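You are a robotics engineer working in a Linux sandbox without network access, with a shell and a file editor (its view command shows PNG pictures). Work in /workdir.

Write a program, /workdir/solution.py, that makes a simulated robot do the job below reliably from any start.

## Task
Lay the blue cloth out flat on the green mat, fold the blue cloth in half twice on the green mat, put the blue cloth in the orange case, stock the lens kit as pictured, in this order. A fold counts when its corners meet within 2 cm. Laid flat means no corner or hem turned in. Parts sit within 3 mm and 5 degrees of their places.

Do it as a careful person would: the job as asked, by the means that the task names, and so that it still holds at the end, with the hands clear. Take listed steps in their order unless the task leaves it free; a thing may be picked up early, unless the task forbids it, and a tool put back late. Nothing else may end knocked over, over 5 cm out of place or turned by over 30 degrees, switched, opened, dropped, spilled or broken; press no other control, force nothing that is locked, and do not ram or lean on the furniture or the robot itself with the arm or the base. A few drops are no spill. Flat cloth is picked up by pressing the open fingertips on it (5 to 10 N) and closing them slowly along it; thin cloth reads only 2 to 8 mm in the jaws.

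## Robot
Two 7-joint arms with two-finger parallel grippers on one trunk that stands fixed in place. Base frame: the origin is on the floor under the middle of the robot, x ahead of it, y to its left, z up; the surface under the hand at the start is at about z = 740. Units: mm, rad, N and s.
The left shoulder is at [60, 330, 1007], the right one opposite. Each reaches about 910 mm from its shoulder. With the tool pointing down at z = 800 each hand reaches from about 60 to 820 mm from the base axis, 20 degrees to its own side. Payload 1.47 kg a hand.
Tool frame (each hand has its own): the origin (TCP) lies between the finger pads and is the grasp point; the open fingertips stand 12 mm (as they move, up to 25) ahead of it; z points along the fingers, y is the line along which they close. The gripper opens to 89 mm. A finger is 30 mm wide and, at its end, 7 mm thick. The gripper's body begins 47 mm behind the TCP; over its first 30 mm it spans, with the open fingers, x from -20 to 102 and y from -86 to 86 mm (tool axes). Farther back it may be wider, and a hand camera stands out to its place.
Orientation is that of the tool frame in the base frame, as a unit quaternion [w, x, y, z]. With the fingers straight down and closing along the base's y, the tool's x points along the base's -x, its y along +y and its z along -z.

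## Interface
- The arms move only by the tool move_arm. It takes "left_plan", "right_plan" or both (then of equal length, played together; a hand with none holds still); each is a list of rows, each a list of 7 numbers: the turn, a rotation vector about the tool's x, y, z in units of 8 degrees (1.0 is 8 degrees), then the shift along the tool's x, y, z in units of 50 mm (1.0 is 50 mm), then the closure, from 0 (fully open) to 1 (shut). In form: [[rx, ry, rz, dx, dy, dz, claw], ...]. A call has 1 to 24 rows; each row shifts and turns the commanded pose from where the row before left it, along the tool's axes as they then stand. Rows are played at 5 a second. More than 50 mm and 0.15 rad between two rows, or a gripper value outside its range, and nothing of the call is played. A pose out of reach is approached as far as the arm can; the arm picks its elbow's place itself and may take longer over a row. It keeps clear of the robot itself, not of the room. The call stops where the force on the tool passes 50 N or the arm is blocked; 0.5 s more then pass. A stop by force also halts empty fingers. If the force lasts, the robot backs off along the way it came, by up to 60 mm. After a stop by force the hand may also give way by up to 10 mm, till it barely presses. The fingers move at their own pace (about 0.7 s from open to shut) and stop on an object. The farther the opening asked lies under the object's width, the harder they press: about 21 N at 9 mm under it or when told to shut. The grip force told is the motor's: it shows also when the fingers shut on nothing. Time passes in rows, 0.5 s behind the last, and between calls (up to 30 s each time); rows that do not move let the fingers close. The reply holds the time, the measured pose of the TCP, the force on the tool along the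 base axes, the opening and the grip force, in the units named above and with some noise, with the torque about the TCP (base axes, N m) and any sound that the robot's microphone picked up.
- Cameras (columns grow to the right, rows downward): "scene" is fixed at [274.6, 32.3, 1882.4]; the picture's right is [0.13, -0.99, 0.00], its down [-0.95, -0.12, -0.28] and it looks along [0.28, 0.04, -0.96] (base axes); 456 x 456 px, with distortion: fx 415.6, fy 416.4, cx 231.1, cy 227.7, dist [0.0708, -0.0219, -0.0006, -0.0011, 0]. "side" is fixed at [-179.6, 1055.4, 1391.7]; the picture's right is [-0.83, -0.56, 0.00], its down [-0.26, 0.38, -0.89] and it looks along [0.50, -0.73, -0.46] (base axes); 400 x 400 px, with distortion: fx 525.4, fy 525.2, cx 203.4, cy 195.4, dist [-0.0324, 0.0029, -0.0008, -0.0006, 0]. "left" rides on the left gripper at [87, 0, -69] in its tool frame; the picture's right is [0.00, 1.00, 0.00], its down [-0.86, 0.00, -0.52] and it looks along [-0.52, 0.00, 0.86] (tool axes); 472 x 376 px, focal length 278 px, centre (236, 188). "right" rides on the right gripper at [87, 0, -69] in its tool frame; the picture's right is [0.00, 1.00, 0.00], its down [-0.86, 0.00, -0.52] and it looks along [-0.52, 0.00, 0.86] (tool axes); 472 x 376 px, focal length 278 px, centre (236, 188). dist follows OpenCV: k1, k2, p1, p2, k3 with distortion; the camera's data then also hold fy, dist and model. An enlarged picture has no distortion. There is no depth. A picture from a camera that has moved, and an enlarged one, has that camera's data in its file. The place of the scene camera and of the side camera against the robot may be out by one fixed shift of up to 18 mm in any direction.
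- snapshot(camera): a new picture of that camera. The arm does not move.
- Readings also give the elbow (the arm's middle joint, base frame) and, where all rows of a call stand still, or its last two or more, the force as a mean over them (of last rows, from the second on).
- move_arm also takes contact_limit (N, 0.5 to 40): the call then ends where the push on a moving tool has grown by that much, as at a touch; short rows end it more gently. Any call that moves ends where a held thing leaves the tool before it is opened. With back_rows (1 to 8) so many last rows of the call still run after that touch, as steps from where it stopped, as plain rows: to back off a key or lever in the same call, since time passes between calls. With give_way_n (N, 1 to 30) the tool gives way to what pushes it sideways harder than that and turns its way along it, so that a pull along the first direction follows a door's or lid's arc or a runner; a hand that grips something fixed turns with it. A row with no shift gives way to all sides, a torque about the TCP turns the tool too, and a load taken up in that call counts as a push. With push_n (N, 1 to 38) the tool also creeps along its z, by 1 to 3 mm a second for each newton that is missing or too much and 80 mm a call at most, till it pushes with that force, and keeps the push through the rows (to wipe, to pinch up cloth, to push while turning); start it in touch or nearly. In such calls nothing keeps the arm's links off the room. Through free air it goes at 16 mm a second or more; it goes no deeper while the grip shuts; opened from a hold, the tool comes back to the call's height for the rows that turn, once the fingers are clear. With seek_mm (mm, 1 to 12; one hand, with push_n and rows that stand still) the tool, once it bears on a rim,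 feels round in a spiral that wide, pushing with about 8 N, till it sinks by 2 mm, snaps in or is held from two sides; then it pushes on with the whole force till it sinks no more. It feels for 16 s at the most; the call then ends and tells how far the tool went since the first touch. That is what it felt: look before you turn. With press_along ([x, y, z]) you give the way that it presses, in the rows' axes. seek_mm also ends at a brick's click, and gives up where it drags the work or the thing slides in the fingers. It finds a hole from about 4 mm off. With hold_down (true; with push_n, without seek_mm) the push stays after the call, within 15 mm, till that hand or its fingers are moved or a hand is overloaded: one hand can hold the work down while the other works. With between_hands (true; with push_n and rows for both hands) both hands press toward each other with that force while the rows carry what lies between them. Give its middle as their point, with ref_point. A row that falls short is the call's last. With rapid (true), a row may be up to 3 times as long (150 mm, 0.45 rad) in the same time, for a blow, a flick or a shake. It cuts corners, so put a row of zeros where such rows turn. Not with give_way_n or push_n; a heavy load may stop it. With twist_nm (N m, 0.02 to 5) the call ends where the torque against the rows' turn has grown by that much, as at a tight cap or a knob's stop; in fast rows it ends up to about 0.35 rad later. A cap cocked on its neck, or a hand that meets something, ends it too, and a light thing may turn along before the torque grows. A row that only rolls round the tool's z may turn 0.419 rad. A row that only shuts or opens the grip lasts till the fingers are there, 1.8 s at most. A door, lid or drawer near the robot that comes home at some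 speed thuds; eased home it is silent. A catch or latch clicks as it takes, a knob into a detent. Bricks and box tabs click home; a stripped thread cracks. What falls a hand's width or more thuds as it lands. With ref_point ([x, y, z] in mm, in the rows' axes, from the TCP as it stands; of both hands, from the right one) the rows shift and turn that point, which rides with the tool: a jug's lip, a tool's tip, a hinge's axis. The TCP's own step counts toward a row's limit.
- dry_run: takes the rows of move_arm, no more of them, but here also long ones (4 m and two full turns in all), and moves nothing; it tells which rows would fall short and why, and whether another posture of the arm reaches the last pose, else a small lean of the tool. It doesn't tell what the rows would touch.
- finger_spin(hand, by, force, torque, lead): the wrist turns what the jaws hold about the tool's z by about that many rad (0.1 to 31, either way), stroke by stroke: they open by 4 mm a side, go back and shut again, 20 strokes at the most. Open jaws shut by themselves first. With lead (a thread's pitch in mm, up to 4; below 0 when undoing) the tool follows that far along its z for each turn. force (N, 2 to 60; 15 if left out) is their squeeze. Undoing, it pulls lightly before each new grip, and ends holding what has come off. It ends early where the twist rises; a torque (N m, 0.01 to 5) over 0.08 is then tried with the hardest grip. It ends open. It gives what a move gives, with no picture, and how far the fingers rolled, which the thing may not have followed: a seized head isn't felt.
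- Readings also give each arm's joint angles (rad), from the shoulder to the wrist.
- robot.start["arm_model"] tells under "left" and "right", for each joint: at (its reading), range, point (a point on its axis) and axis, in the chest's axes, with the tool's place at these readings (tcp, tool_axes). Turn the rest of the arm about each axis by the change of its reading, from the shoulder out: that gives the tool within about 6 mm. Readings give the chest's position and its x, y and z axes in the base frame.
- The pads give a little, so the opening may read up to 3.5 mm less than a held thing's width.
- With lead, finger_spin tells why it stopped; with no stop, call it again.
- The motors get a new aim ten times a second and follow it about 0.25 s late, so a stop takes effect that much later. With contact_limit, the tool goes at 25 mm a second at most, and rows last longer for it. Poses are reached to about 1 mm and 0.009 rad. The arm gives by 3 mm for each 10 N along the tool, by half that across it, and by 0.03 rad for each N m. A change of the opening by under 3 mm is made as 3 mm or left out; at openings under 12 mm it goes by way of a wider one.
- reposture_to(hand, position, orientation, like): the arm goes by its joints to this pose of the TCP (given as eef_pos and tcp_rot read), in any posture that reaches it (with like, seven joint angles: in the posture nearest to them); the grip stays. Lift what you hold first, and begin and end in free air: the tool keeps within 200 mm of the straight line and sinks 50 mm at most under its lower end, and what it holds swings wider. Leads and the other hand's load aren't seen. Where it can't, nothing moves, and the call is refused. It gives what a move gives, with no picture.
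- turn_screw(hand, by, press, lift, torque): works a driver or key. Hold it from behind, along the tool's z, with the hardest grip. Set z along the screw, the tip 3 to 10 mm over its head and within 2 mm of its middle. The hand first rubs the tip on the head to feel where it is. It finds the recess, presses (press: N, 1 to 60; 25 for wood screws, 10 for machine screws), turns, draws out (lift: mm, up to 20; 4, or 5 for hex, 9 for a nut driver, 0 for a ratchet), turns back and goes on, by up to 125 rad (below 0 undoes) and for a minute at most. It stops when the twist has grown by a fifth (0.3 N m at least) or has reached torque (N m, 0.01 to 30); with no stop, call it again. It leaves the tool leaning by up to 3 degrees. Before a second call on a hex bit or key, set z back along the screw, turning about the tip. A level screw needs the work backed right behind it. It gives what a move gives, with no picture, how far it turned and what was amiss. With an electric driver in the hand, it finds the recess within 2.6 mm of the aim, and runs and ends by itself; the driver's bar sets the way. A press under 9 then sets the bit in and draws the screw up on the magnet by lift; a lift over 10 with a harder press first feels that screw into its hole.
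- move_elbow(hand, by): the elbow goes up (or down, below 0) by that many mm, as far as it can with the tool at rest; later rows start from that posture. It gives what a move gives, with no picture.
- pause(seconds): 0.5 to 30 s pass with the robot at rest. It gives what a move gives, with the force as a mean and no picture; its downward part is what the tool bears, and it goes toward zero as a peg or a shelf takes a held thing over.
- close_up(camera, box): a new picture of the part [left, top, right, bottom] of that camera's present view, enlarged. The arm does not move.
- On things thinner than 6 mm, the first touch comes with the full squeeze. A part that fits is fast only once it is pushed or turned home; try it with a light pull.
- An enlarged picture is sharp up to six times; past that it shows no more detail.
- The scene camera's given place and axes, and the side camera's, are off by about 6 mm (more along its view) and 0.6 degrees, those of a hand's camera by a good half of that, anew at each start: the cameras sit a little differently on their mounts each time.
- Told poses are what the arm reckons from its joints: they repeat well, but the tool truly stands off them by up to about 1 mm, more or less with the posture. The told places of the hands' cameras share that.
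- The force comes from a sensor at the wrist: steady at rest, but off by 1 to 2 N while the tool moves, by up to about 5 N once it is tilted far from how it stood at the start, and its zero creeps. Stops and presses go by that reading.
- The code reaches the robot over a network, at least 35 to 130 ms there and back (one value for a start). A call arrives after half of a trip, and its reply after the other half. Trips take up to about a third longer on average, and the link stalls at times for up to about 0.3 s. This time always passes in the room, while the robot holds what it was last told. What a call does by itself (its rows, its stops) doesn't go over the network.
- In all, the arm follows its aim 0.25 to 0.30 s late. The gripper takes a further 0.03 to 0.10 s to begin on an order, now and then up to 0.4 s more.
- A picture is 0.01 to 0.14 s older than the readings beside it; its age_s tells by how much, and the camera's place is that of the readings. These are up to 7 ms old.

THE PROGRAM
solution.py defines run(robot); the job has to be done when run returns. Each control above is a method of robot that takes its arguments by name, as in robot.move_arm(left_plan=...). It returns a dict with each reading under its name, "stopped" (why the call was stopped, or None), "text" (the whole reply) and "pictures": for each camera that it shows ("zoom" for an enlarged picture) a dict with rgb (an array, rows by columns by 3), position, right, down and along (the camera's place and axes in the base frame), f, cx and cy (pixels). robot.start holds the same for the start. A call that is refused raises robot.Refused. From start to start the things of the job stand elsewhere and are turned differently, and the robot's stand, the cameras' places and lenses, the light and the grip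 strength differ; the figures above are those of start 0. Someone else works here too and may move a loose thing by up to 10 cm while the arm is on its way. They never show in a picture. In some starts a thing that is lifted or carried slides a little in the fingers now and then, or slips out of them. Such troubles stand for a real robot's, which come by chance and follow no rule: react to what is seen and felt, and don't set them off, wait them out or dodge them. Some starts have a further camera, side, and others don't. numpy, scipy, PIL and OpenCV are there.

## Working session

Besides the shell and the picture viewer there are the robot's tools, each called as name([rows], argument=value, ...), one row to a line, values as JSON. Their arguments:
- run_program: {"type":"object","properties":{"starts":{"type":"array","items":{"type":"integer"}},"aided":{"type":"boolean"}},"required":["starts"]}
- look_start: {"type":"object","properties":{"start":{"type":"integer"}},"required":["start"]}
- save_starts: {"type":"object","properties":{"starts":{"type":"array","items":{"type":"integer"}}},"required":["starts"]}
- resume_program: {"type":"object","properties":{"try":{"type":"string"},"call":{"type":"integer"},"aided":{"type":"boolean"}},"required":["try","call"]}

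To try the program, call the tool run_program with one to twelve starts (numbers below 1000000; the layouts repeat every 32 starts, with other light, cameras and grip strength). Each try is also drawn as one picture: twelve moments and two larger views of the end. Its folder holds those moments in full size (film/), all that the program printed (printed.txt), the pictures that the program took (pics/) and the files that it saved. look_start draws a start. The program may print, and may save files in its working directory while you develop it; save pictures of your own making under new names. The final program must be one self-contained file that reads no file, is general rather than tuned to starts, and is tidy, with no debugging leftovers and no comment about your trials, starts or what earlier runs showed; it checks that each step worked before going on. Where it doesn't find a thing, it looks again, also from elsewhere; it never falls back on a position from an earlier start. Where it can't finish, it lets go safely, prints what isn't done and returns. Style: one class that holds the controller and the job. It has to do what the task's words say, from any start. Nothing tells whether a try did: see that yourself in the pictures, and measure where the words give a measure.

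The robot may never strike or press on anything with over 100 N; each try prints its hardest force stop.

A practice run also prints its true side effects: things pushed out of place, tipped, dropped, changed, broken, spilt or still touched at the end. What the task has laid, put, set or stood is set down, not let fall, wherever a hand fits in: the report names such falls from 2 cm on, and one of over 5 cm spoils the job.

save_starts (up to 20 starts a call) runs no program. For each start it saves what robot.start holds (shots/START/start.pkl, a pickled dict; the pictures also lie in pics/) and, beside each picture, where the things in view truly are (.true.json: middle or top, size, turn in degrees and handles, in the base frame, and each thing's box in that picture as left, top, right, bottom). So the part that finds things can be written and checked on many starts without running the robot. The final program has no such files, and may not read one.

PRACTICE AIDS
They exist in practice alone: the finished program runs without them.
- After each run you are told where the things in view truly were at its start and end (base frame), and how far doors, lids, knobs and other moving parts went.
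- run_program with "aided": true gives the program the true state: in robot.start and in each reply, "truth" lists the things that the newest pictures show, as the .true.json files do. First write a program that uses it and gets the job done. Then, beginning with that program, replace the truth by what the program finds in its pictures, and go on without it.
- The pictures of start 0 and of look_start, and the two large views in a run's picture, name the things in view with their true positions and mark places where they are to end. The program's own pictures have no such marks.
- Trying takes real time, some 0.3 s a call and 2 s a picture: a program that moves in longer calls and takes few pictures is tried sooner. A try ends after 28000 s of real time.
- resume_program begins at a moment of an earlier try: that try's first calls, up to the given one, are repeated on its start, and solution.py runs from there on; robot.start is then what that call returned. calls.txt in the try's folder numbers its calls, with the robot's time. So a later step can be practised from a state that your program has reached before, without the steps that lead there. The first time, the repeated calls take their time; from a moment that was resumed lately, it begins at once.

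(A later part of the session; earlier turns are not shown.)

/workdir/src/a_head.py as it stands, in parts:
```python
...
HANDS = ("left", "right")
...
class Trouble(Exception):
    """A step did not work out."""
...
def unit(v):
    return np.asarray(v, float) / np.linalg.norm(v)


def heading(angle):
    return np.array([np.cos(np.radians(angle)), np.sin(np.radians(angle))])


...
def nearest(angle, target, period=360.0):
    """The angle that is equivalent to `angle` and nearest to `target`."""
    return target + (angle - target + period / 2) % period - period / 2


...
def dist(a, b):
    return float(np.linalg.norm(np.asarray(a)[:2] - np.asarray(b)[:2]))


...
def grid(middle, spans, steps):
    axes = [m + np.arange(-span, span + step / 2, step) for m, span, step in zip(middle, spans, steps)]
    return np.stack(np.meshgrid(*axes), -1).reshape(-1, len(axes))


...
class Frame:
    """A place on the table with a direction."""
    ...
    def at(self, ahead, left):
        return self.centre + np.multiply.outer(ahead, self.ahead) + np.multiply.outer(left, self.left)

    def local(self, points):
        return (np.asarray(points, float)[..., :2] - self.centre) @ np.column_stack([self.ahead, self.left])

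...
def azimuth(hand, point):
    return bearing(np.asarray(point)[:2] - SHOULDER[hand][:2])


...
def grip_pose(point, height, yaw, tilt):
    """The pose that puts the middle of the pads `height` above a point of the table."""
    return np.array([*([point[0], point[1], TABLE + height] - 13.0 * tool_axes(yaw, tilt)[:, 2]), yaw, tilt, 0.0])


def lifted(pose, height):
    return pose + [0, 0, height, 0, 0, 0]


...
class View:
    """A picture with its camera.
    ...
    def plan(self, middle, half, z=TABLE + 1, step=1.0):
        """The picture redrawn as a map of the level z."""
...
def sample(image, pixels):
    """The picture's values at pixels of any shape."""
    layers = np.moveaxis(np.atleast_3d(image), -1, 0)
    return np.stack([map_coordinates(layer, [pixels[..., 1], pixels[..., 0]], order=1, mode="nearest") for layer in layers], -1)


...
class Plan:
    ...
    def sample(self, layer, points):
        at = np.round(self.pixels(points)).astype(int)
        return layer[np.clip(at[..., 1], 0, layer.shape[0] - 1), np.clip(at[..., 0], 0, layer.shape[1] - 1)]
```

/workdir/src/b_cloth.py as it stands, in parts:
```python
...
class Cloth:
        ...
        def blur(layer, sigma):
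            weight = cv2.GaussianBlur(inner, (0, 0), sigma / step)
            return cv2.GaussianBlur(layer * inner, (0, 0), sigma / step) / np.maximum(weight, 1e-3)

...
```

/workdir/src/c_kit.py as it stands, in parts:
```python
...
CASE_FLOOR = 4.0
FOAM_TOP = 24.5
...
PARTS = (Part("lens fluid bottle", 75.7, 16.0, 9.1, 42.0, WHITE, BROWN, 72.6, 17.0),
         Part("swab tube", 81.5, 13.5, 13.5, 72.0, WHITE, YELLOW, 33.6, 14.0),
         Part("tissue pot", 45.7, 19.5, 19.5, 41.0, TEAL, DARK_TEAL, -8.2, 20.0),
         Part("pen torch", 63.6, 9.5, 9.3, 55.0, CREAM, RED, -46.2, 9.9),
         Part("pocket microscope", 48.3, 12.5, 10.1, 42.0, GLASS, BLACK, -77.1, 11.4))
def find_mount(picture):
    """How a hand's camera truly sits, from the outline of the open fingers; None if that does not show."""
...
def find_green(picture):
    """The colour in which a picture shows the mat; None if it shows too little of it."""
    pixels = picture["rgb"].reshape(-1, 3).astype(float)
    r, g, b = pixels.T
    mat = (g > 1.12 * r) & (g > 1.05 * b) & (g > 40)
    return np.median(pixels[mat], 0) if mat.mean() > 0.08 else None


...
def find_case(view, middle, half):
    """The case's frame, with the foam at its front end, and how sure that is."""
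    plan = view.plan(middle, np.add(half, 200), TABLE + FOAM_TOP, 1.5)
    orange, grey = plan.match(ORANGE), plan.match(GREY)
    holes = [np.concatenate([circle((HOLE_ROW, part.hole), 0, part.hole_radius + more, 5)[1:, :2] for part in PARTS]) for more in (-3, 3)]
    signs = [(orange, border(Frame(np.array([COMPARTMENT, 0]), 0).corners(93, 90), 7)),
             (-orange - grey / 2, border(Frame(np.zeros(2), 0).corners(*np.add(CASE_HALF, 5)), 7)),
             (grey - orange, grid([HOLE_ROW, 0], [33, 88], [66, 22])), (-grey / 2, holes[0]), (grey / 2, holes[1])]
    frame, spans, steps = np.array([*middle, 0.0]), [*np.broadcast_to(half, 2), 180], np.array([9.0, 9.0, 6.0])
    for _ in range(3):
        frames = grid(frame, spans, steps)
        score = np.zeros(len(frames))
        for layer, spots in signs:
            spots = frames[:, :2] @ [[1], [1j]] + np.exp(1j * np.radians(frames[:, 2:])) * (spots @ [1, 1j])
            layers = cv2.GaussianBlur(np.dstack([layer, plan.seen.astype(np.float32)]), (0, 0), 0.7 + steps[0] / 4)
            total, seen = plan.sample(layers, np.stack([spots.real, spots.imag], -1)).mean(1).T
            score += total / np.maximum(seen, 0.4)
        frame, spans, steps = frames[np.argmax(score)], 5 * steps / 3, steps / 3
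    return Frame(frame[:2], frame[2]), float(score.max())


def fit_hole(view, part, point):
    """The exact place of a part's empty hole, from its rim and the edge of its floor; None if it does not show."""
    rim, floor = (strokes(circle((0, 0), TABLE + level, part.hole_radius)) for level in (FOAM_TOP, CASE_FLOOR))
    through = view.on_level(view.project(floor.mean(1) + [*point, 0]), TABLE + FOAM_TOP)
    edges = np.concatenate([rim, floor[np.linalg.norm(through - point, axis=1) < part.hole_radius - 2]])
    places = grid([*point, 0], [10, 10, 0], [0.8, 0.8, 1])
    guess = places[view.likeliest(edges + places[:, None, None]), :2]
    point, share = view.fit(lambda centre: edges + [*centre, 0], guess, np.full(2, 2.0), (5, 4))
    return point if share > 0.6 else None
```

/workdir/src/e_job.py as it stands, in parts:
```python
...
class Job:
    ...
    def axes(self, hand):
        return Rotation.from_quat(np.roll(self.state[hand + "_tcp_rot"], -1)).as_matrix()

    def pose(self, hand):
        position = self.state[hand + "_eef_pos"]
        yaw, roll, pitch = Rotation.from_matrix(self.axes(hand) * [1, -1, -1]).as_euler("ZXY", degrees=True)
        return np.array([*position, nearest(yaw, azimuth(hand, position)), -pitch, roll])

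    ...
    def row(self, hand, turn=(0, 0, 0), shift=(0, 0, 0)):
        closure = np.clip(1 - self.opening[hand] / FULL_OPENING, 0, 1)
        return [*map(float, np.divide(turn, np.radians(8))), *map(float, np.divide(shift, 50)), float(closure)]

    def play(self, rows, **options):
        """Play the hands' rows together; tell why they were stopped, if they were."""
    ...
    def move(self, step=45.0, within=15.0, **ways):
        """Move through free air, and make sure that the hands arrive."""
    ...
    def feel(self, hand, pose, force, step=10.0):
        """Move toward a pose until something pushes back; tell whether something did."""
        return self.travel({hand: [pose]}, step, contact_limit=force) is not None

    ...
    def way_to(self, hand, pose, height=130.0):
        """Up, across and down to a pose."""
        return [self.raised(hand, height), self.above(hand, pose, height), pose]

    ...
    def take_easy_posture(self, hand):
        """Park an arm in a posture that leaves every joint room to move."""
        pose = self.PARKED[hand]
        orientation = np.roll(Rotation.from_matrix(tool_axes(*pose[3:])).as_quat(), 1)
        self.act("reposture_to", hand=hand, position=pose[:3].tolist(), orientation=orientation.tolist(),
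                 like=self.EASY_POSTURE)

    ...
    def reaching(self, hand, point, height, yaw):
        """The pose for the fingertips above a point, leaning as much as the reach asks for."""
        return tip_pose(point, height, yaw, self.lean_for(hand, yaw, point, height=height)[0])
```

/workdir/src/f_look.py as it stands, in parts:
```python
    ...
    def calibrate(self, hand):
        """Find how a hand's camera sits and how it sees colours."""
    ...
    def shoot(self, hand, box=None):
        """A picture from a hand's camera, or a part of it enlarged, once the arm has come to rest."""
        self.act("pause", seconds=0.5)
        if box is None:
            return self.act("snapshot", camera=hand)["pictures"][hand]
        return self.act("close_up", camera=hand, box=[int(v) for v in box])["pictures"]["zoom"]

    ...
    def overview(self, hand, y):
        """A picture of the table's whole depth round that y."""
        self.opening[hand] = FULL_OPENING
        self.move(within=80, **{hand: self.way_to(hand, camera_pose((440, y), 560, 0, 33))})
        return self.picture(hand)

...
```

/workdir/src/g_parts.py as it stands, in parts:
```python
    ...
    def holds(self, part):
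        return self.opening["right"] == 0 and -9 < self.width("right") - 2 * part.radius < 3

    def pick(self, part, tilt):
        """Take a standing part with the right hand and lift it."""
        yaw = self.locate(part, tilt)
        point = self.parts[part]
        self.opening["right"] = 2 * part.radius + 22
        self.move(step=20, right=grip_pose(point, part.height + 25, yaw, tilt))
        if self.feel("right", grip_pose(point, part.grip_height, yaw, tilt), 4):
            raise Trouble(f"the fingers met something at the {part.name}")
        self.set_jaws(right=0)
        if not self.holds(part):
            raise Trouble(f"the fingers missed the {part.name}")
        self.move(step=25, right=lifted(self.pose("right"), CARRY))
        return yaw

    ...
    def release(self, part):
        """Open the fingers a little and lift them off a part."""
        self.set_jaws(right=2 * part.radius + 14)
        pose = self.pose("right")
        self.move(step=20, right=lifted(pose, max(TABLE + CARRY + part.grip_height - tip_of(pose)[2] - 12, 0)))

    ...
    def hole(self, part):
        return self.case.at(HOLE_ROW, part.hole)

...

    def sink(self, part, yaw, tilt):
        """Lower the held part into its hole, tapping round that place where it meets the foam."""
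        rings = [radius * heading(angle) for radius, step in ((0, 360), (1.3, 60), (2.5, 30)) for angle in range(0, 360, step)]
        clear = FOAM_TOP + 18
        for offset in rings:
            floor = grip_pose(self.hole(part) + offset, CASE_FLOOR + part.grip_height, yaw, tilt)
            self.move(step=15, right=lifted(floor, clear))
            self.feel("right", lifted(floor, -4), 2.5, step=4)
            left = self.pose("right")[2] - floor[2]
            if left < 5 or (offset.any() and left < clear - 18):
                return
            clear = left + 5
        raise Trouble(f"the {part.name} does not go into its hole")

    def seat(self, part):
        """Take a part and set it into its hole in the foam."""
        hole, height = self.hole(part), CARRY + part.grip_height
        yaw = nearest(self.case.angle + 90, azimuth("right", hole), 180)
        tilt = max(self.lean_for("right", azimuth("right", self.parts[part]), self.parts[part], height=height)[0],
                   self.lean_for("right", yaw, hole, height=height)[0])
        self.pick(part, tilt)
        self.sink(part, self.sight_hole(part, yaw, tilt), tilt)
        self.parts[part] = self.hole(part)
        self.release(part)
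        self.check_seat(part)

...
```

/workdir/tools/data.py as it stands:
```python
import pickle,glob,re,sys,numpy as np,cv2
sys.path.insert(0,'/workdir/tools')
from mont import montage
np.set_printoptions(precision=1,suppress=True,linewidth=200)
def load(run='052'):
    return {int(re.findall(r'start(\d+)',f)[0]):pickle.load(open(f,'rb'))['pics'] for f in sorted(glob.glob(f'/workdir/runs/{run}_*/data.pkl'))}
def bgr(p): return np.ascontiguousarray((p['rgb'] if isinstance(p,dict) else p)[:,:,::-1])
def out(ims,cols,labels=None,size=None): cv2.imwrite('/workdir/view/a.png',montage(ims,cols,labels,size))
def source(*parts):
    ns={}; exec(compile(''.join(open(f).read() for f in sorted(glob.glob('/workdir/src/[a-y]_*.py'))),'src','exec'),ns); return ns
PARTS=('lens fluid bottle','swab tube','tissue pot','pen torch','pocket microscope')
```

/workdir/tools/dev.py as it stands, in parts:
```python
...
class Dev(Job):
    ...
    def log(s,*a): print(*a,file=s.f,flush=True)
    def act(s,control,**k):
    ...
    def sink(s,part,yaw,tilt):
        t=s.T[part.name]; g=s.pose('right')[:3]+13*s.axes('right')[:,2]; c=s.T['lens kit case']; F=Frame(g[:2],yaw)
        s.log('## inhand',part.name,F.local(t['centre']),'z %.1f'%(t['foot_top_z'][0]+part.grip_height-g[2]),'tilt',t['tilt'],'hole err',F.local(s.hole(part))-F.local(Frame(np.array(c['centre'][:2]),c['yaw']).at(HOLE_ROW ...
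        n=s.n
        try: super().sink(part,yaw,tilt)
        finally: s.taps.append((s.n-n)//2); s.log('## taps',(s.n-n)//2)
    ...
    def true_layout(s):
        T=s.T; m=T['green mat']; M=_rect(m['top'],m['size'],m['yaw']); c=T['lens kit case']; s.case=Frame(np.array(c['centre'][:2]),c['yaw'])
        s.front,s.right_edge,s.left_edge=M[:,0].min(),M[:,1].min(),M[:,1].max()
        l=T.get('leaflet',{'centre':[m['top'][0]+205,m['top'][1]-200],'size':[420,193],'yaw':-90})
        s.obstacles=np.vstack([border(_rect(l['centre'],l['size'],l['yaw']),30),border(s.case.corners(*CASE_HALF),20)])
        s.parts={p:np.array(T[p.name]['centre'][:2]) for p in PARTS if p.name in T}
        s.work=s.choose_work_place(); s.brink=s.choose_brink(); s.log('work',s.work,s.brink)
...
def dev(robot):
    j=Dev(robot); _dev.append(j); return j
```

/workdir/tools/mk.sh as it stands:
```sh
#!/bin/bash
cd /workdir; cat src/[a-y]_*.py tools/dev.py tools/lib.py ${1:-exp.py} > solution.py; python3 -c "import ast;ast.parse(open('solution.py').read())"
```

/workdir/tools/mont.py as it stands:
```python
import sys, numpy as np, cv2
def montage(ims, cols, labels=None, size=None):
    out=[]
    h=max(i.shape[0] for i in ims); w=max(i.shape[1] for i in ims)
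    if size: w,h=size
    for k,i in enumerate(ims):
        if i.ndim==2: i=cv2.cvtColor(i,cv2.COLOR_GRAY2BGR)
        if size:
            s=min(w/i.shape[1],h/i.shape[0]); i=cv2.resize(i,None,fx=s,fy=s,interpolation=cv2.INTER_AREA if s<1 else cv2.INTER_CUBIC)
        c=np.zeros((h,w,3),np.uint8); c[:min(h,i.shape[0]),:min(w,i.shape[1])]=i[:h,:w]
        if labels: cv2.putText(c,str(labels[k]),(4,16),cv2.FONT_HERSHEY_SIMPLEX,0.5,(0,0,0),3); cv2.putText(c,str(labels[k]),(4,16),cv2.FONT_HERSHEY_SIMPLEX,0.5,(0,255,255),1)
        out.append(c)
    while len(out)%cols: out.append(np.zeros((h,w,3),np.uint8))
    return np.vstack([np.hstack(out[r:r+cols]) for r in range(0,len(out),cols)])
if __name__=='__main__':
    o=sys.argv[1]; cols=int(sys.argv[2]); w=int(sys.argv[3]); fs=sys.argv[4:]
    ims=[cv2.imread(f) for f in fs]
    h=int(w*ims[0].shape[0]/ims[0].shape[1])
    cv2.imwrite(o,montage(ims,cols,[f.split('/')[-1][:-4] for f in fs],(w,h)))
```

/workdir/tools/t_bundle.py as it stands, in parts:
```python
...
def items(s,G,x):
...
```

```bash
cd /workdir; cat runs/054_start1/printed.txt | tail -5; tail -3 runs/054_start1/log.txt | cut -c1-200; free -m; grep -h "inhand" runs/054_*/log.txt | cut -c1-120; grep -n -B3 -A9 "held thing" runs/054_start6/log.txt runs/054_start8/log.txt runs/054_start12/log.txt | cut -d/ -f3- | cut -c1-150
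```

```text
17 snapshot [[616, 245, 743], [616, 148, 741], [625, 71, 741], [737, 159, 741]] 0.23 796.0
18 t32 move<overview<survey R[408, -401, 428, 0, 33, 0] F[-1, 0, -1] w88.9 
20 snapshot [[616, 245, 743], [616, 148, 741], [625, 71, 741], [737, 159, 741]] 0.23 796.0
               total        used        free      shared  buff/cache   available
Mem:            3984         337        3631          13         235        3647
Swap:              0           0           0
## inhand lens fluid bottle [ 0.1 -0.7] z -1.1 tilt 1 hole err [-0.3  1.3]
## inhand swab tube [-0.4 -0.2] z -0.4 tilt 1 hole err [0.1 1. ]
## inhand tissue pot [-0.5 -0.5] z -0.2 tilt 1 hole err [-0.3  1.3]
## inhand pen torch [0.1 0.1] z 0.1 tilt 0 hole err [-0.2  1.2]
## inhand pocket microscope [ 0.1 -0.5] z -0.3 tilt 0 hole err [-0.3  1.2]
## inhand lens fluid bottle [ 1.  -2.6] z -14.7 tilt 1 hole err [1.3 2.3]
## inhand lens fluid bottle [ 2.2 -2.1] z 3.3 tilt 0 hole err [0.5 1.6]
## inhand swab tube [-0.2 -1.4] z -0.6 tilt 1 hole err [0.2 1.8]
## inhand tissue pot [ 0.3 -2.3] z -0.3 tilt 0 hole err [0.2 1.5]
## inhand pen torch [ 0.1 -2.1] z 0.5 tilt 1 hole err [0.3 1.7]
## inhand pocket microscope [-0.1 -1.3] z 0.3 tilt 2 hole err [0.  1.6]
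## inhand lens fluid bottle [-1.1  0.6] z -0.3 tilt 0 hole err [0.1 0.1]
## inhand swab tube [0.6 0.6] z 0.3 tilt 1 hole err [ 0.2 -0.2]
## inhand tissue pot [-0.3  0.6] z -0.6 tilt 0 hole err [ 0.4 -0.8]
## inhand pen torch [-0.9  0.6] z 0.1 tilt 1 hole err [ 0.4 -0.8]
## inhand pocket microscope [0.7 0.8] z 0.4 tilt 0 hole err [ 0.3 -1.2]
## inhand lens fluid bottle [ 0.1 -0.5] z 0.3 tilt 0 hole err [-0.7 -0.2]
## inhand swab tube [ 0.1 -0.1] z -0.5 tilt 0 hole err [-0.8  0.1]
## inhand tissue pot [-1.2 -0.7] z -0.0 tilt 0 hole err [-1.1  0.4]
## inhand pen torch [ 0.5 -0.1] z -0.4 tilt 1 hole err [-0.9  0.3]
## inhand pocket microscope [ 0.4 -0.3] z -0.9 tilt 1 hole err [-0.9  0.6]
## inhand lens fluid bottle [ 1.1 -0. ] z -1.1 tilt 0 hole err [0.1 0.7]
## inhand swab tube [ 0.4 -0.9] z -0.3 tilt 0 hole err [0.2 0.4]
## inhand tissue pot [0.8 0.1] z -1.3 tilt 0 hole err [0.1 0.3]
## inhand pen torch [ 0.1 -0.4] z 0.3 tilt 0 hole err [0.1 0.2]
## inhand pocket microscope [ 1.  -0.7] z -1.1 tilt 1 hole err [-0.2 -0.1]
## inhand lens fluid bottle [ 1.8 -0.7] z -0.4 tilt 0 hole err [0.1 1.3]
## inhand swab tube [-0.2  0.4] z -0.6 tilt 0 hole err [-0.5 -0.8]
## inhand tissue pot [-0.3  0.8] z -0.6 tilt 0 hole err [-0.4 -0.5]
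## inhand pen torch [-1. -0.] z 0.4 tilt 0 hole err [-0.1  0.1]
## inhand pocket microscope [-0.2 -0.1] z -0.1 tilt 0 hole err [-0.1  0.4]
log.txt-34-42 t89 set_jaws<pick<stand_aside R[509, -47, 31, 33, 0, 0] F[0, 0, 1] w31.5 
log.txt-35-43 t91 move<pick<stand_aside R[509, -46, 130, 33, 0, 0] F[0, 0, 0] w31.5 
log.txt-36-44 t94 move<bring<stand R[469, -289, 130, 6, 0, 0] F[0, 0, 0] w31.5 
log.txt:37:45 t95 move<stand<stand_aside R[471, -287, 75, 6, 0, 0] F[0, 0, 0] w0.0 stopped in row 4 (right hand): the held thing left the tool; the co
log.txt-38-46 t97 set_jaws<release<<lambda> R[471, -287, 75, 6, 0, 0] F[0, 0, 0] w46.0 
log.txt-39-47 t98 move<release<<lambda> R[471, -287, 130, 6, 0, 0] F[0, 0, 0] w46.0 
log.txt-40-48 t101 move<hover<locate R[509, -47, 129, 32, 0, 0] F[0, 0, 0] w88.9 
log.txt-41-50 snapshot [[657, 243, 746], [606, 171, 741], [593, 72, 741], [700, 153, 743]] 0.21 816.0
log.txt-42-51 t106 move<overview<search R[407, -230, 426, 0, 33, 0] F[0, 0, 0] w88.9 
log.txt-43-53 snapshot [[657, 243, 746], [606, 171, 741], [593, 72, 741], [700, 153, 743]] 0.21 816.0
log.txt-44-54 t110 move<hover<locate R[468, -288, 129, 6, 0, 0] F[0, 0, 0] w88.9 
log.txt-45-56 snapshot [[657, 243, 746], [606, 171, 741], [593, 72, 741], [700, 153, 743]] 0.21 816.0
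log.txt-46-58 close_up [[657, 243, 746], [606, 171, 741], [593, 72, 741], [700, 153, 743]] 0.21 816.0
--
log.txt-90-105 t191 move<pick<seat R[560, -308, 59, 2, 0, 0] F[0, 0, -1] w60.8 
log.txt-91-106 t193 feel<pick<seat R[560, -307, 29, 2, 0, 0] F[0, 0, 0] w60.8 
log.txt-92-107 t194 set_jaws<pick<seat R[560, -307, 29, 3, 0, 0] F[1, 0, 0] w38.8 
log.txt:93:108 t196 move<pick<seat R[559, -308, 129, 3, 0, 0] F[0, 0, 0] w0.0 stopped in row 5 (right hand): the held thing left the tool; the command
log.txt-94-109 t197 set_jaws<release<<lambda> R[559, -308, 130, 3, 0, 0] F[0, 0, 0] w53.2 
log.txt-95-110 t198 move<release<<lambda> R[559, -308, 130, 3, 0, 0] F[0, 0, 0] w53.2 
log.txt-96-111 t200 move<hover<locate R[559, -307, 129, 3, 0, 0] F[1, 0, 0] w88.8 
log.txt-97-113 snapshot [[580, 386, 746], [586, 288, 741], [628, 192, 741], [672, 336, 742]] 0.2 805.0
log.txt-98-115 close_up [[580, 386, 746], [586, 288, 741], [628, 192, 741], [672, 336, 742]] 0.2 805.0
log.txt-99-116 t204 move<pick<seat R[560, -308, 59, 3, 0, 0] F[1, 0, 0] w60.8 
log.txt-100-117 t206 feel<pick<seat R[559, -308, 29, 2, 0, 0] F[0, 0, 0] w60.8 
log.txt-101-118 t207 set_jaws<pick<seat R[559, -308, 29, 2, 0, 0] F[0, 0, 0] w38.0 
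log.txt-102-119 t209 move<pick<seat R[560, -308, 129, 2, 0, 0] F[1, 0, -1] w38.0 
--
log.txt-177-195 t269 move<pick<seat R[425, -164, 62, 24, 0, 0] F[0, 0, 0] w47.2 
log.txt-178-196 t270 feel<pick<seat R[424, -163, 29, 24, 0, 0] F[0, 0, 0] w47.2 
log.txt-179-197 t272 set_jaws<pick<seat R[424, -163, 30, 24, 0, 0] F[0, 0, 0] w24.8 
log.txt:180:198 t274 move<pick<seat R[424, -163, 130, 24, 0, 0] F[0, 0, 0] w0.0 stopped in row 5 (right hand): the held thing left the tool; the comma
log.txt-181-199 t275 set_jaws<release<<lambda> R[424, -163, 130, 24, 0, 0] F[0, 0, 0] w38.9 
log.txt-182-200 t276 move<release<<lambda> R[424, -163, 130, 24, 0, 0] F[0, 0, 0] w38.9 
log.txt-183-201 t277 move<hover<locate R[424, -163, 130, 24, 0, 0] F[0, 0, 0] w88.8 
log.txt-184-203 snapshot [[645, 207, 746], [617, 133, 741], [615, 0, 741], [745, 120, 740]] 0.24 809.0
log.txt-185-205 close_up [[645, 207, 746], [617, 133, 741], [615, 0, 741], [745, 120, 740]] 0.24 809.0
log.txt-186-206 t281 move<pick<seat R[425, -164, 61, 24, 0, 0] F[0, 0, 0] w47.2 
log.txt-187-207 t283 feel<pick<seat R[424, -164, 30, 24, 0, 0] F[0, 0, 0] w47.2 
log.txt-188-208 t284 set_jaws<pick<seat R[424, -164, 30, 24, 0, 0] F[0, 0, 0] w24.4 
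log.txt-189-209 t286 move<pick<seat R[424, -163, 130, 24, 0, 0] F[0, 0, 0] w24.4 
```

```bash
cd /workdir && sed -n '/room made/,$p' runs/054_start12/log.txt | cut -c1-120 | head -95
```

```text
## room made
36 t76 move<hover<locate R[480, -403, 130, -10, 0, 0] F[0, 0, 0] w88.8 
38 snapshot [[645, 207, 746], [617, 133, 741], [615, 0, 741], [745, 120, 740]] 0.24 809.0
40 close_up [[645, 207, 746], [617, 133, 741], [615, 0, 741], [745, 120, 740]] 0.24 809.0
41 t80 move<pick<seat R[483, -401, 89, -10, 0, 0] F[0, 0, 0] w54.1 
42 t83 feel<pick<seat R[481, -401, 30, -10, 0, 0] F[0, 0, 0] w54.1 
43 t84 set_jaws<pick<seat R[482, -401, 30, -10, 0, 0] F[0, 0, 0] w31.7 
44 t86 move<pick<seat R[482, -401, 130, -10, 0, 0] F[0, 0, 0] w31.4 
45 t88 move<bring<sight_hole R[714, -428, 130, 5, 0, 0] F[0, 0, -1] w31.4 
47 close_up [[645, 207, 746], [617, 133, 741], [615, 0, 741], [745, 120, 740]] 0.24 809.0
## inhand lens fluid bottle [ 1.  -2.6] z -14.7 tilt 1 hole err [1.3 2.3]
48 t91 move<sink<seat R[716, -428, 77, 6, 0, 0] F[0, 0, 0] w31.4 
49 t94 feel<sink<seat R[716, -428, 48, 6, 0, 0] F[0, 0, 0] w31.4 stopped in row 9 (right hand): the force on the tool ch
50 t94 move<sink<seat R[718, -428, 53, 6, 0, 0] F[-2, 0, -1] w31.4 
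51 t96 feel<sink<seat R[718, -429, 49, 6, 0, 0] F[-1, 0, 0] w31.4 stopped in row 3 (right hand): the force on the tool c
52 t96 move<sink<seat R[717, -427, 53, 5, 0, 0] F[-2, 0, -1] w31.4 
53 t98 feel<sink<seat R[717, -428, 48, 5, 0, 0] F[-1, -1, -1] w31.4 stopped in row 3 (right hand): the force on the tool
54 t99 move<sink<seat R[717, -426, 53, 6, 0, 0] F[0, 0, 0] w31.4 
55 t100 feel<sink<seat R[716, -427, 48, 5, 0, 0] F[0, 0, 0] w31.4 stopped in row 3 (right hand): the force on the tool c
56 t101 move<sink<seat R[715, -428, 54, 6, 0, 0] F[1, 0, -1] w31.4 
57 t102 feel<sink<seat R[716, -428, 49, 5, 0, 0] F[0, 0, 0] w31.4 stopped in row 3 (right hand): the force on the tool c
58 t103 move<sink<seat R[714, -429, 53, 6, 0, 0] F[0, 1, 0] w31.4 
59 t104 feel<sink<seat R[715, -429, 49, 5, 0, 0] F[0, 0, 0] w31.4 stopped in row 3 (right hand): the force on the tool c
60 t105 move<sink<seat R[716, -429, 53, 6, 0, 0] F[0, 3, -1] w31.4 
61 t106 feel<sink<seat R[717, -429, 48, 6, 0, 0] F[0, 2, 0] w31.4 stopped in row 4 (right hand): the force on the tool c
62 t107 move<sink<seat R[719, -429, 53, 5, -1, 0] F[-1, 2, -1] w31.4 
63 t108 feel<sink<seat R[718, -429, 49, 5, 0, 0] F[-1, 2, 0] w31.4 stopped in row 3 (right hand): the force on the tool 
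64 t109 move<sink<seat R[719, -429, 53, 5, 0, 0] F[-3, 0, -1] w31.4 
65 t110 feel<sink<seat R[719, -429, 49, 5, 0, 0] F[-3, 0, 1] w31.4 stopped in row 3 (right hand): the force on the tool 
66 t111 move<sink<seat R[717, -426, 54, 6, 1, 0] F[-1, -2, 0] w31.4 
67 t113 feel<sink<seat R[717, -427, 49, 5, 1, -1] F[0, -2, -1] w31.4 stopped in row 4 (right hand): the force on the too
68 t114 move<sink<seat R[717, -425, 53, 5, 0, 0] F[0, -3, 0] w31.4 
69 t115 feel<sink<seat R[717, -425, 49, 5, 0, 0] F[0, -1, 0] w31.4 stopped in row 3 (right hand): the force on the tool 
70 t116 move<sink<seat R[715, -426, 55, 5, 0, 0] F[2, 1, -1] w31.4 
71 t117 feel<sink<seat R[715, -427, 48, 5, 0, 0] F[0, 0, 1] w31.4 stopped in row 4 (right hand): the force on the tool c
72 t118 move<sink<seat R[715, -427, 53, 5, 0, 0] F[2, 1, -1] w31.4 
73 t119 feel<sink<seat R[715, -427, 48, 5, 0, 0] F[1, 0, 1] w31.4 stopped in row 3 (right hand): the force on the tool c
74 t120 move<sink<seat R[713, -428, 54, 6, 0, 0] F[3, 0, -1] w31.4 
75 t121 feel<sink<seat R[714, -428, 48, 6, 0, 0] F[1, 0, 0] w31.4 stopped in row 3 (right hand): the force on the tool c
76 t122 move<sink<seat R[713, -428, 54, 5, 0, 0] F[0, 3, -1] w31.4 
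77 t124 feel<sink<seat R[713, -429, 48, 5, 0, 0] F[1, 2, 0] w31.4 stopped in row 4 (right hand): the force on the tool c
78 t124 move<sink<seat R[715, -431, 53, 5, 0, 0] F[-1, 3, -1] w31.4 
79 t126 feel<sink<seat R[715, -431, 48, 5, 0, 0] F[0, 2, 0] w31.4 stopped in row 4 (right hand): the force on the tool c
80 t126 move<sink<seat R[716, -432, 53, 5, 0, 0] F[0, 2, -1] w31.4 
81 t128 feel<sink<seat R[716, -432, 48, 5, 0, 0] F[0, 1, 0] w31.4 stopped in row 3 (right hand): the force on the tool c
82 t129 move<sink<seat R[717, -432, 53, 5, 0, 0] F[-2, 0, -1] w31.4 
83 t130 feel<sink<seat R[718, -431, 53, 5, 0, 0] F[-1, 0, 0] w31.4 stopped in row 2 (right hand): the force on the tool 
84 t130 move<sink<seat R[718, -430, 57, 5, 0, 0] F[-3, -1, -1] w31.4 
85 t132 feel<sink<seat R[718, -429, 49, 5, 0, 0] F[0, 0, 0] w31.4 stopped in row 4 (right hand): the force on the tool c
## taps 19
86 t133 set_jaws<release<<lambda> R[719, -430, 49, 5, 0, 0] F[0, 0, 0] w45.9 
87 t135 move<release<<lambda> R[719, -430, 130, 6, 0, 0] F[0, 0, 0] w45.9 
88 t137 move<hover<locate R[482, -400, 130, -10, 0, 0] F[1, 0, 0] w88.4 
90 snapshot [[645, 207, 746], [617, 133, 741], [615, 0, 741], [745, 120, 740]] 0.24 809.0
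91 t141 move<overview<search R[408, -230, 427, 0, 33, 0] F[0, 0, 0] w88.4 
93 snapshot [[645, 207, 746], [617, 133, 741], [615, 0, 741], [745, 120, 740]] 0.24 809.0
94 t146 move<hover<locate R[715, -433, 130, -19, 0, 0] F[0, 0, -1] w88.4 
96 snapshot [[645, 207, 746], [617, 133, 741], [615, 0, 741], [745, 120, 740]] 0.24 809.0
98 close_up [[645, 207, 746], [617, 133, 741], [615, 0, 741], [745, 120, 740]] 0.24 809.0
99 t149 move<pick<seat R[713, -429, 88, -19, 0, 0] F[0, 0, 0] w53.5 
100 t152 feel<pick<seat R[713, -429, 31, -19, 0, 0] F[0, 0, 0] w53.5 
101 t154 set_jaws<pick<seat R[713, -429, 31, -19, 0, 0] F[0, 0, 0] w31.7 
102 t155 move<pick<seat R[713, -430, 131, -19, 0, 0] F[0, 0, -1] w31.7 
103 t157 move<bring<sight_hole R[717, -428, 130, 5, 0, 0] F[0, 0, -1] w31.7 
105 close_up [[645, 207, 746], [617, 133, 741], [615, 0, 741], [745, 120, 740]] 0.24 809.0
## inhand lens fluid bottle [ 2.2 -2.1] z 3.3 tilt 0 hole err [0.5 1.6]
106 t159 move<sink<seat R[715, -431, 77, 6, 0, 0] F[0, 0, 0] w31.7 
107 t162 feel<sink<seat R[715, -431, 50, 6, 0, 0] F[-1, -1, 0] w31.7 stopped in row 9 (right hand): the force on the too
108 t163 move<sink<seat R[718, -431, 55, 5, 0, 0] F[0, 0, -1] w31.7 
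109 t164 feel<sink<seat R[718, -432, 51, 5, 0, 0] F[0, 0, 1] w31.7 stopped in row 3 (right hand): the force on the tool 
110 t165 move<sink<seat R[716, -430, 55, 5, 0, 0] F[0, 0, -1] w31.7 
111 t166 feel<sink<seat R[715, -430, 50, 5, 0, 0] F[-1, 0, 0] w31.7 stopped in row 3 (right hand): the force on the tool
112 t167 move<sink<seat R[715, -430, 56, 6, 0, 0] F[0, 0, -1] w31.7 
113 t168 feel<sink<seat R[715, -430, 51, 6, 0, 0] F[0, 0, 0] w31.7 stopped in row 3 (right hand): the force on the tool 
114 t169 move<sink<seat R[713, -431, 55, 5, 0, 0] F[0, 0, -1] w31.7 
115 t170 feel<sink<seat R[714, -431, 49, 5, 0, 0] F[-1, 0, 0] w31.7 stopped in row 4 (right hand): the force on the tool
116 t171 move<sink<seat R[716, -433, 54, 6, 0, 0] F[0, 0, -1] w31.7 
117 t172 feel<sink<seat R[715, -432, 50, 6, 0, 0] F[-1, 0, 0] w31.7 stopped in row 3 (right hand): the force on the tool
118 t173 move<sink<seat R[716, -433, 55, 5, 0, 0] F[0, 0, -1] w31.7 
119 t174 feel<sink<seat R[716, -432, 51, 5, 0, 0] F[0, 0, 0] w31.7 stopped in row 3 (right hand): the force on the tool 
120 t175 move<sink<seat R[719, -431, 55, 6, 0, 0] F[-1, 0, -1] w31.7 
121 t177 feel<sink<seat R[719, -431, 51, 6, 0, 0] F[0, 0, 0] w31.7 stopped in row 3 (right hand): the force on the tool 
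122 t177 move<sink<seat R[717, -430, 55, 5, 0, 0] F[0, 0, -1] w31.7 
123 t179 feel<sink<seat R[717, -430, 51, 5, 0, 0] F[0, 0, 0] w31.7 stopped in row 3 (right hand): the force on the tool 
124 t180 move<sink<seat R[716, -429, 55, 6, 0, 0] F[0, 0, -1] w31.7 
125 t181 feel<sink<seat R[717, -429, 51, 6, 0, 0] F[0, 0, 0] w31.7 stopped in row 3 (right hand): the force on the tool 
126 t182 move<sink<seat R[715, -428, 56, 5, 0, 0] F[0, 0, -1] w31.7 
127 t183 feel<sink<seat R[715, -429, 50, 5, 0, 0] F[-1, 0, 0] w31.7 stopped in row 4 (right hand): the force on the tool
128 t184 move<sink<seat R[714, -428, 55, 6, 0, 0] F[0, 0, 0] w31.7 
129 t185 feel<sink<seat R[715, -429, 50, 6, 0, 0] F[0, 0, 0] w31.7 stopped in row 3 (right hand): the force on the tool 
130 t186 move<sink<seat R[713, -430, 55, 5, 0, 0] F[0, 0, -1] w31.7 
131 t188 feel<sink<seat R[713, -430, 31, 6, 0, 0] F[0, 0, 0] w31.7 stopped in row 7 (right hand): the force on the tool 
## taps 13
132 t189 set_jaws<release<seat R[713, -430, 31, 6, 0, 0] F[0, 0, 0] w46.5 
133 t191 move<release<seat R[713, -429, 130, 6, 0, 0] F[0, 0, -1] w46.5 
```

```bash
cd /workdir && python3 - <<'P'
c=open('src/c_kit.py').read()
i=c.index("    frame, spans, steps = np.array([*middle, 0.0])"); k=c.index('def fit_hole')
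c=c[:i]+'''    places, angles, step = grid(middle, np.broadcast_to(half, 2), (9, 9)), np.arange(-180, 180, 6), 9.0
    share = plan.sample(cv2.blur(orange, (130, 130)), places)
    places = places[share >= 0.25 * share.max()]
    for _ in range(3):
        scores = np.zeros((len(angles), len(places)))
        for layer, spots in signs:
            layers = cv2.GaussianBlur(np.dstack([layer, plan.seen.astype(np.float32)]), (0, 0), 0.7 + step / 4)
            for score, angle in zip(scores, angles):
                total, seen = plan.sample(layers, places[:, None] + Frame(np.zeros(2), angle).at(*spots.T)).mean(1).T
                score += total / np.maximum(seen, 0.4)
        angle, place = np.unravel_index(np.argmax(scores), scores.shape)
        case, step = Frame(places[place], float(angles[angle])), step / 3
        places, angles = grid(case.centre, (5 * step, 5 * step), (step, step)), case.angle + np.arange(-5, 6) * step / 1.5
    return case, float(scores.max())


'''+c[k:]
open('src/c_kit.py','w').write(c)
s=open('src/g_parts.py').read()
i=s.index('    def sink('); k=s.index('    def seat(')
s=s[:i]+'''    def sink(self, part, yaw, tilt):
        """Lower the held part into its hole, tapping round that place where it meets the foam.

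        A part that has slid in the fingers lands early in the hole too: a tap beside the hole tells which it was.
        """
        rings = [radius * heading(angle) for radius, step in ((0, 360), (1.3, 60), (2.5, 30)) for angle in range(0, 360, step)]
        foam, clear = 0.0, FOAM_TOP + 26
        for offset in [rings[0], 8 * self.case.ahead, *rings]:
            floor = grip_pose(self.hole(part) + offset, CASE_FLOOR + part.grip_height, yaw, tilt)
            self.move(step=15, right=[lifted(self.pose("right"), floor[2] + clear - self.pose("right")[2]), lifted(floor, clear)])
            self.feel("right", lifted(floor, -4), 2.5, step=4)
            self.check_part(part)
            level = self.pose("right")[2] - floor[2]
            if level < max(foam - 14, 5):
                return
            foam, clear = max(foam, level), max(foam, level) + (5 if foam else 26)
        raise Trouble(f"the {part.name} does not go into its hole")

'''+s[k:]
s=s.replace('''        if not self.holds(part):
            raise Trouble(f"the {part.name} slipped out")
''','''        self.check_part(part)
''')
s=s.replace('''    def pick(self, part, tilt):''','''    def check_part(self, part):
        if not self.holds(part):
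            raise Trouble(f"the {part.name} is not in the fingers")

    def pick(self, part, tilt):''')
s=s.replace('''        if not self.holds(part):
            raise Trouble(f"the fingers missed the {part.name}")
''','''        self.check_part(part)
''')
open('src/g_parts.py','w').write(s)
P
cat > tools/t_case.py <<'E'
import sys,time,resource; sys.path.insert(0,'/workdir/tools')
from data import *
S=source(); globals().update(S); D=load()
for s,d in D.items():
    m=find_mount(d['leaflet']); g=find_green(d['leaflet']); c=d['leaflet']['truth']['lens kit case']; t=time.time()
    C,sc=find_case(View(d['right_high'],m,g),[560,0],[260,560]); L,s2=find_case(View(d['left_high'],m,g),[560,0],[260,560])
    print(s,m.round(1),'%.2f %.1f %.1f'%(sc,dist(C.centre,c['centre']),nearest(C.angle-c['yaw'],0)),'left %.2f %.0f'%(s2,dist(L.centre,c['centre'])),'%.1fs'%(time.time()-t),resource.getrusage(0).ru_maxrss//1024)
import pickle; a=pickle.load(open('/workdir/shots/0/start.pkl','rb'))['arm_model']['right']; print(a if isinstance(a,list) else {k:v for k,v in a.items()})
E
python3 tools/t_case.py | cut -c1-1500
cat > exp.py <<'E'
import pickle
def run(robot):
    j=dev(robot); out=[]; D={}
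    def grab(name,box=None):
        p=dict(j.shoot('right',box)); p['truth']={k:dict(v) for k,v in j.T.items()}; p['cam']=j.cameras['right']; D[name]=p
    try:
        for h in HANDS: j.take_easy_posture(h)
        j.calibrate('right'); j.act('snapshot',camera='scene'); j.overview('right',-200); j.true_layout(); rng=np.random.default_rng(int(j.case.centre.sum()*7))
        for k,part in enumerate(PARTS):
            try:
                j.pick(part,0); p=j.pose('right'); to=j.case.centre; u=unit(to-j.parts[part]); L=dist(to,j.parts[part])
                f=rng.uniform(.15,.9); n=int(L/30)+1; rows=[]
                for i in range(n+3):
                    if i>=f*n-1: j.opening['right']=2*part.radius+8
                    rows.append(j.row('right',shift=j.axes('right').T@[*(u*L/n*(i<n)),0]))
                j.play({'right':rows}); j.act('pause',seconds=2); j.overview('right',-230); grab(part.name+'_far'); t=j.T[part.name]
                j.log('## drop',part.name,'aim',j.parts[part]+u*L*f,t['centre'],'in case',j.case.local(t['centre']),'tilt',t['tilt'],t['foot_top_z'],t['size'],t['yaw'])
                out.append((t['tilt'],int(t['foot_top_z'][0]-740),int(dist(j.parts[part]+u*L*f,t['centre']))))
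                if t['centre'][2]<700: continue
                q=np.array(t['centre'][:2])
                for y in (-50,50):
                    j.move(right=j.way_to('right',j.reaching('right',q,130,azimuth('right',q)+y),150)); grab(part.name+'_%d'%y)
            except Trouble as e: out.append(repr(e)[:40]); j.release(part)
    except Exception as e:
        import traceback; j.log(traceback.format_exc()); out.append(repr(e))
    pickle.dump({'pics':D},open('data.pkl','wb'))
    print(str(out).replace("'","").replace(' ',''),'%.0f'%(_time.time()-j.t0))
E
cp exp.py tools/exp_drop.py; tools/mk.sh
```

```text
33 [ 0.2  3.9  0.4  0.5 -0.1  0.2] 2.29 3.6 -0.3 left 1.64 7 1.1s 295
35 [ 4.7  3.6 -3.4 -0.1 -0.1  0. ] 2.36 2.2 -0.7 left 1.19 138 1.1s 295
37 [ 4.8  1.2 -4.4  0.1 -0.5 -0.2] 2.21 4.2 -0.3 left 0.49 196 0.9s 295
39 [ 1.5 -1.1  1.2  0.1 -0.2 -0.3] 2.32 0.0 0.0 left 0.52 201 0.9s 295
40 [-2.4  4.3  2.4  0.  -0.1 -0.1] 2.01 2.8 0.0 left 2.29 4 1.0s 295
42 [ 3.   1.1 -4.  -0.  -0.1 -0.2] 2.31 1.4 0.0 left 1.01 51 0.9s 295
48 [-1.9  3.1  4.3 -0.   0.   0. ] 2.21 1.4 -0.3 left 0.63 57 0.9s 295
49 [-1.5  0.3  1.4  0.8 -0.   0. ] 2.39 5.0 0.7 left 1.60 9 0.9s 295
52 [ 1.5 -1.5  7.3  0.1 -0.1  0.1] 2.04 2.2 -0.7 left 1.34 7 1.0s 295
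53 [ 0.7 -2.1  1.4  0.1 -0.  -0.1] 2.01 4.1 1.0 left 0.83 93 1.2s 295
60 [ 3.   0.6 -2.4  0.  -0.1 -0. ] 2.08 1.4 -0.3 left 1.56 7 1.1s 295
63 [ 2.9  0.4 -0.7  0.  -0.2  0.1] 1.98 1.4 0.3 left 1.96 6 1.2s 295
{'at': [1.90834, -0.7196, -1.53188, 1.76767, -0.72867, 1.44653, -2.64487], 'range': [[-3.05433, 3.05433], [-2.02458, 2.05949], [-3.05433, 3.05433], [-0.05236, 3.15905], [-3.05433, 3.05433], [-1.65806, 3.10669], [-3.05433, 3.05433]], 'point': [[60.0, -330.0, 0.0], [60.0, -330.0, 0.0], [123.9, -512.2, 220.3], [172.9, -493.4, 221.7], [502.5, -373.2, 237.5], [502.5, -373.2, 237.5], [569.6, -337.1, 140.6]], 'axis': [[0.0, 0.0, 1.0], [-0.9436, -0.3311, 0.0], [0.2182, -0.622, 0.752], [-0.2856, 0.6962, 0.6586], [0.8725, 0.4732, -0.1219], [-0.4771, 0.8788, -0.0031], [0.0032, -0.0017, -1.0]], 'slides': [False, False, False, False, False, False, False], 'tcp': [570.1, -337.3, -9.2], 'tool_axes': [[-1.0, -0.0006, -0.0032], [-0.0006, 1.0, -0.0017], [0.0032, -0.0017, -1.0]]}
```

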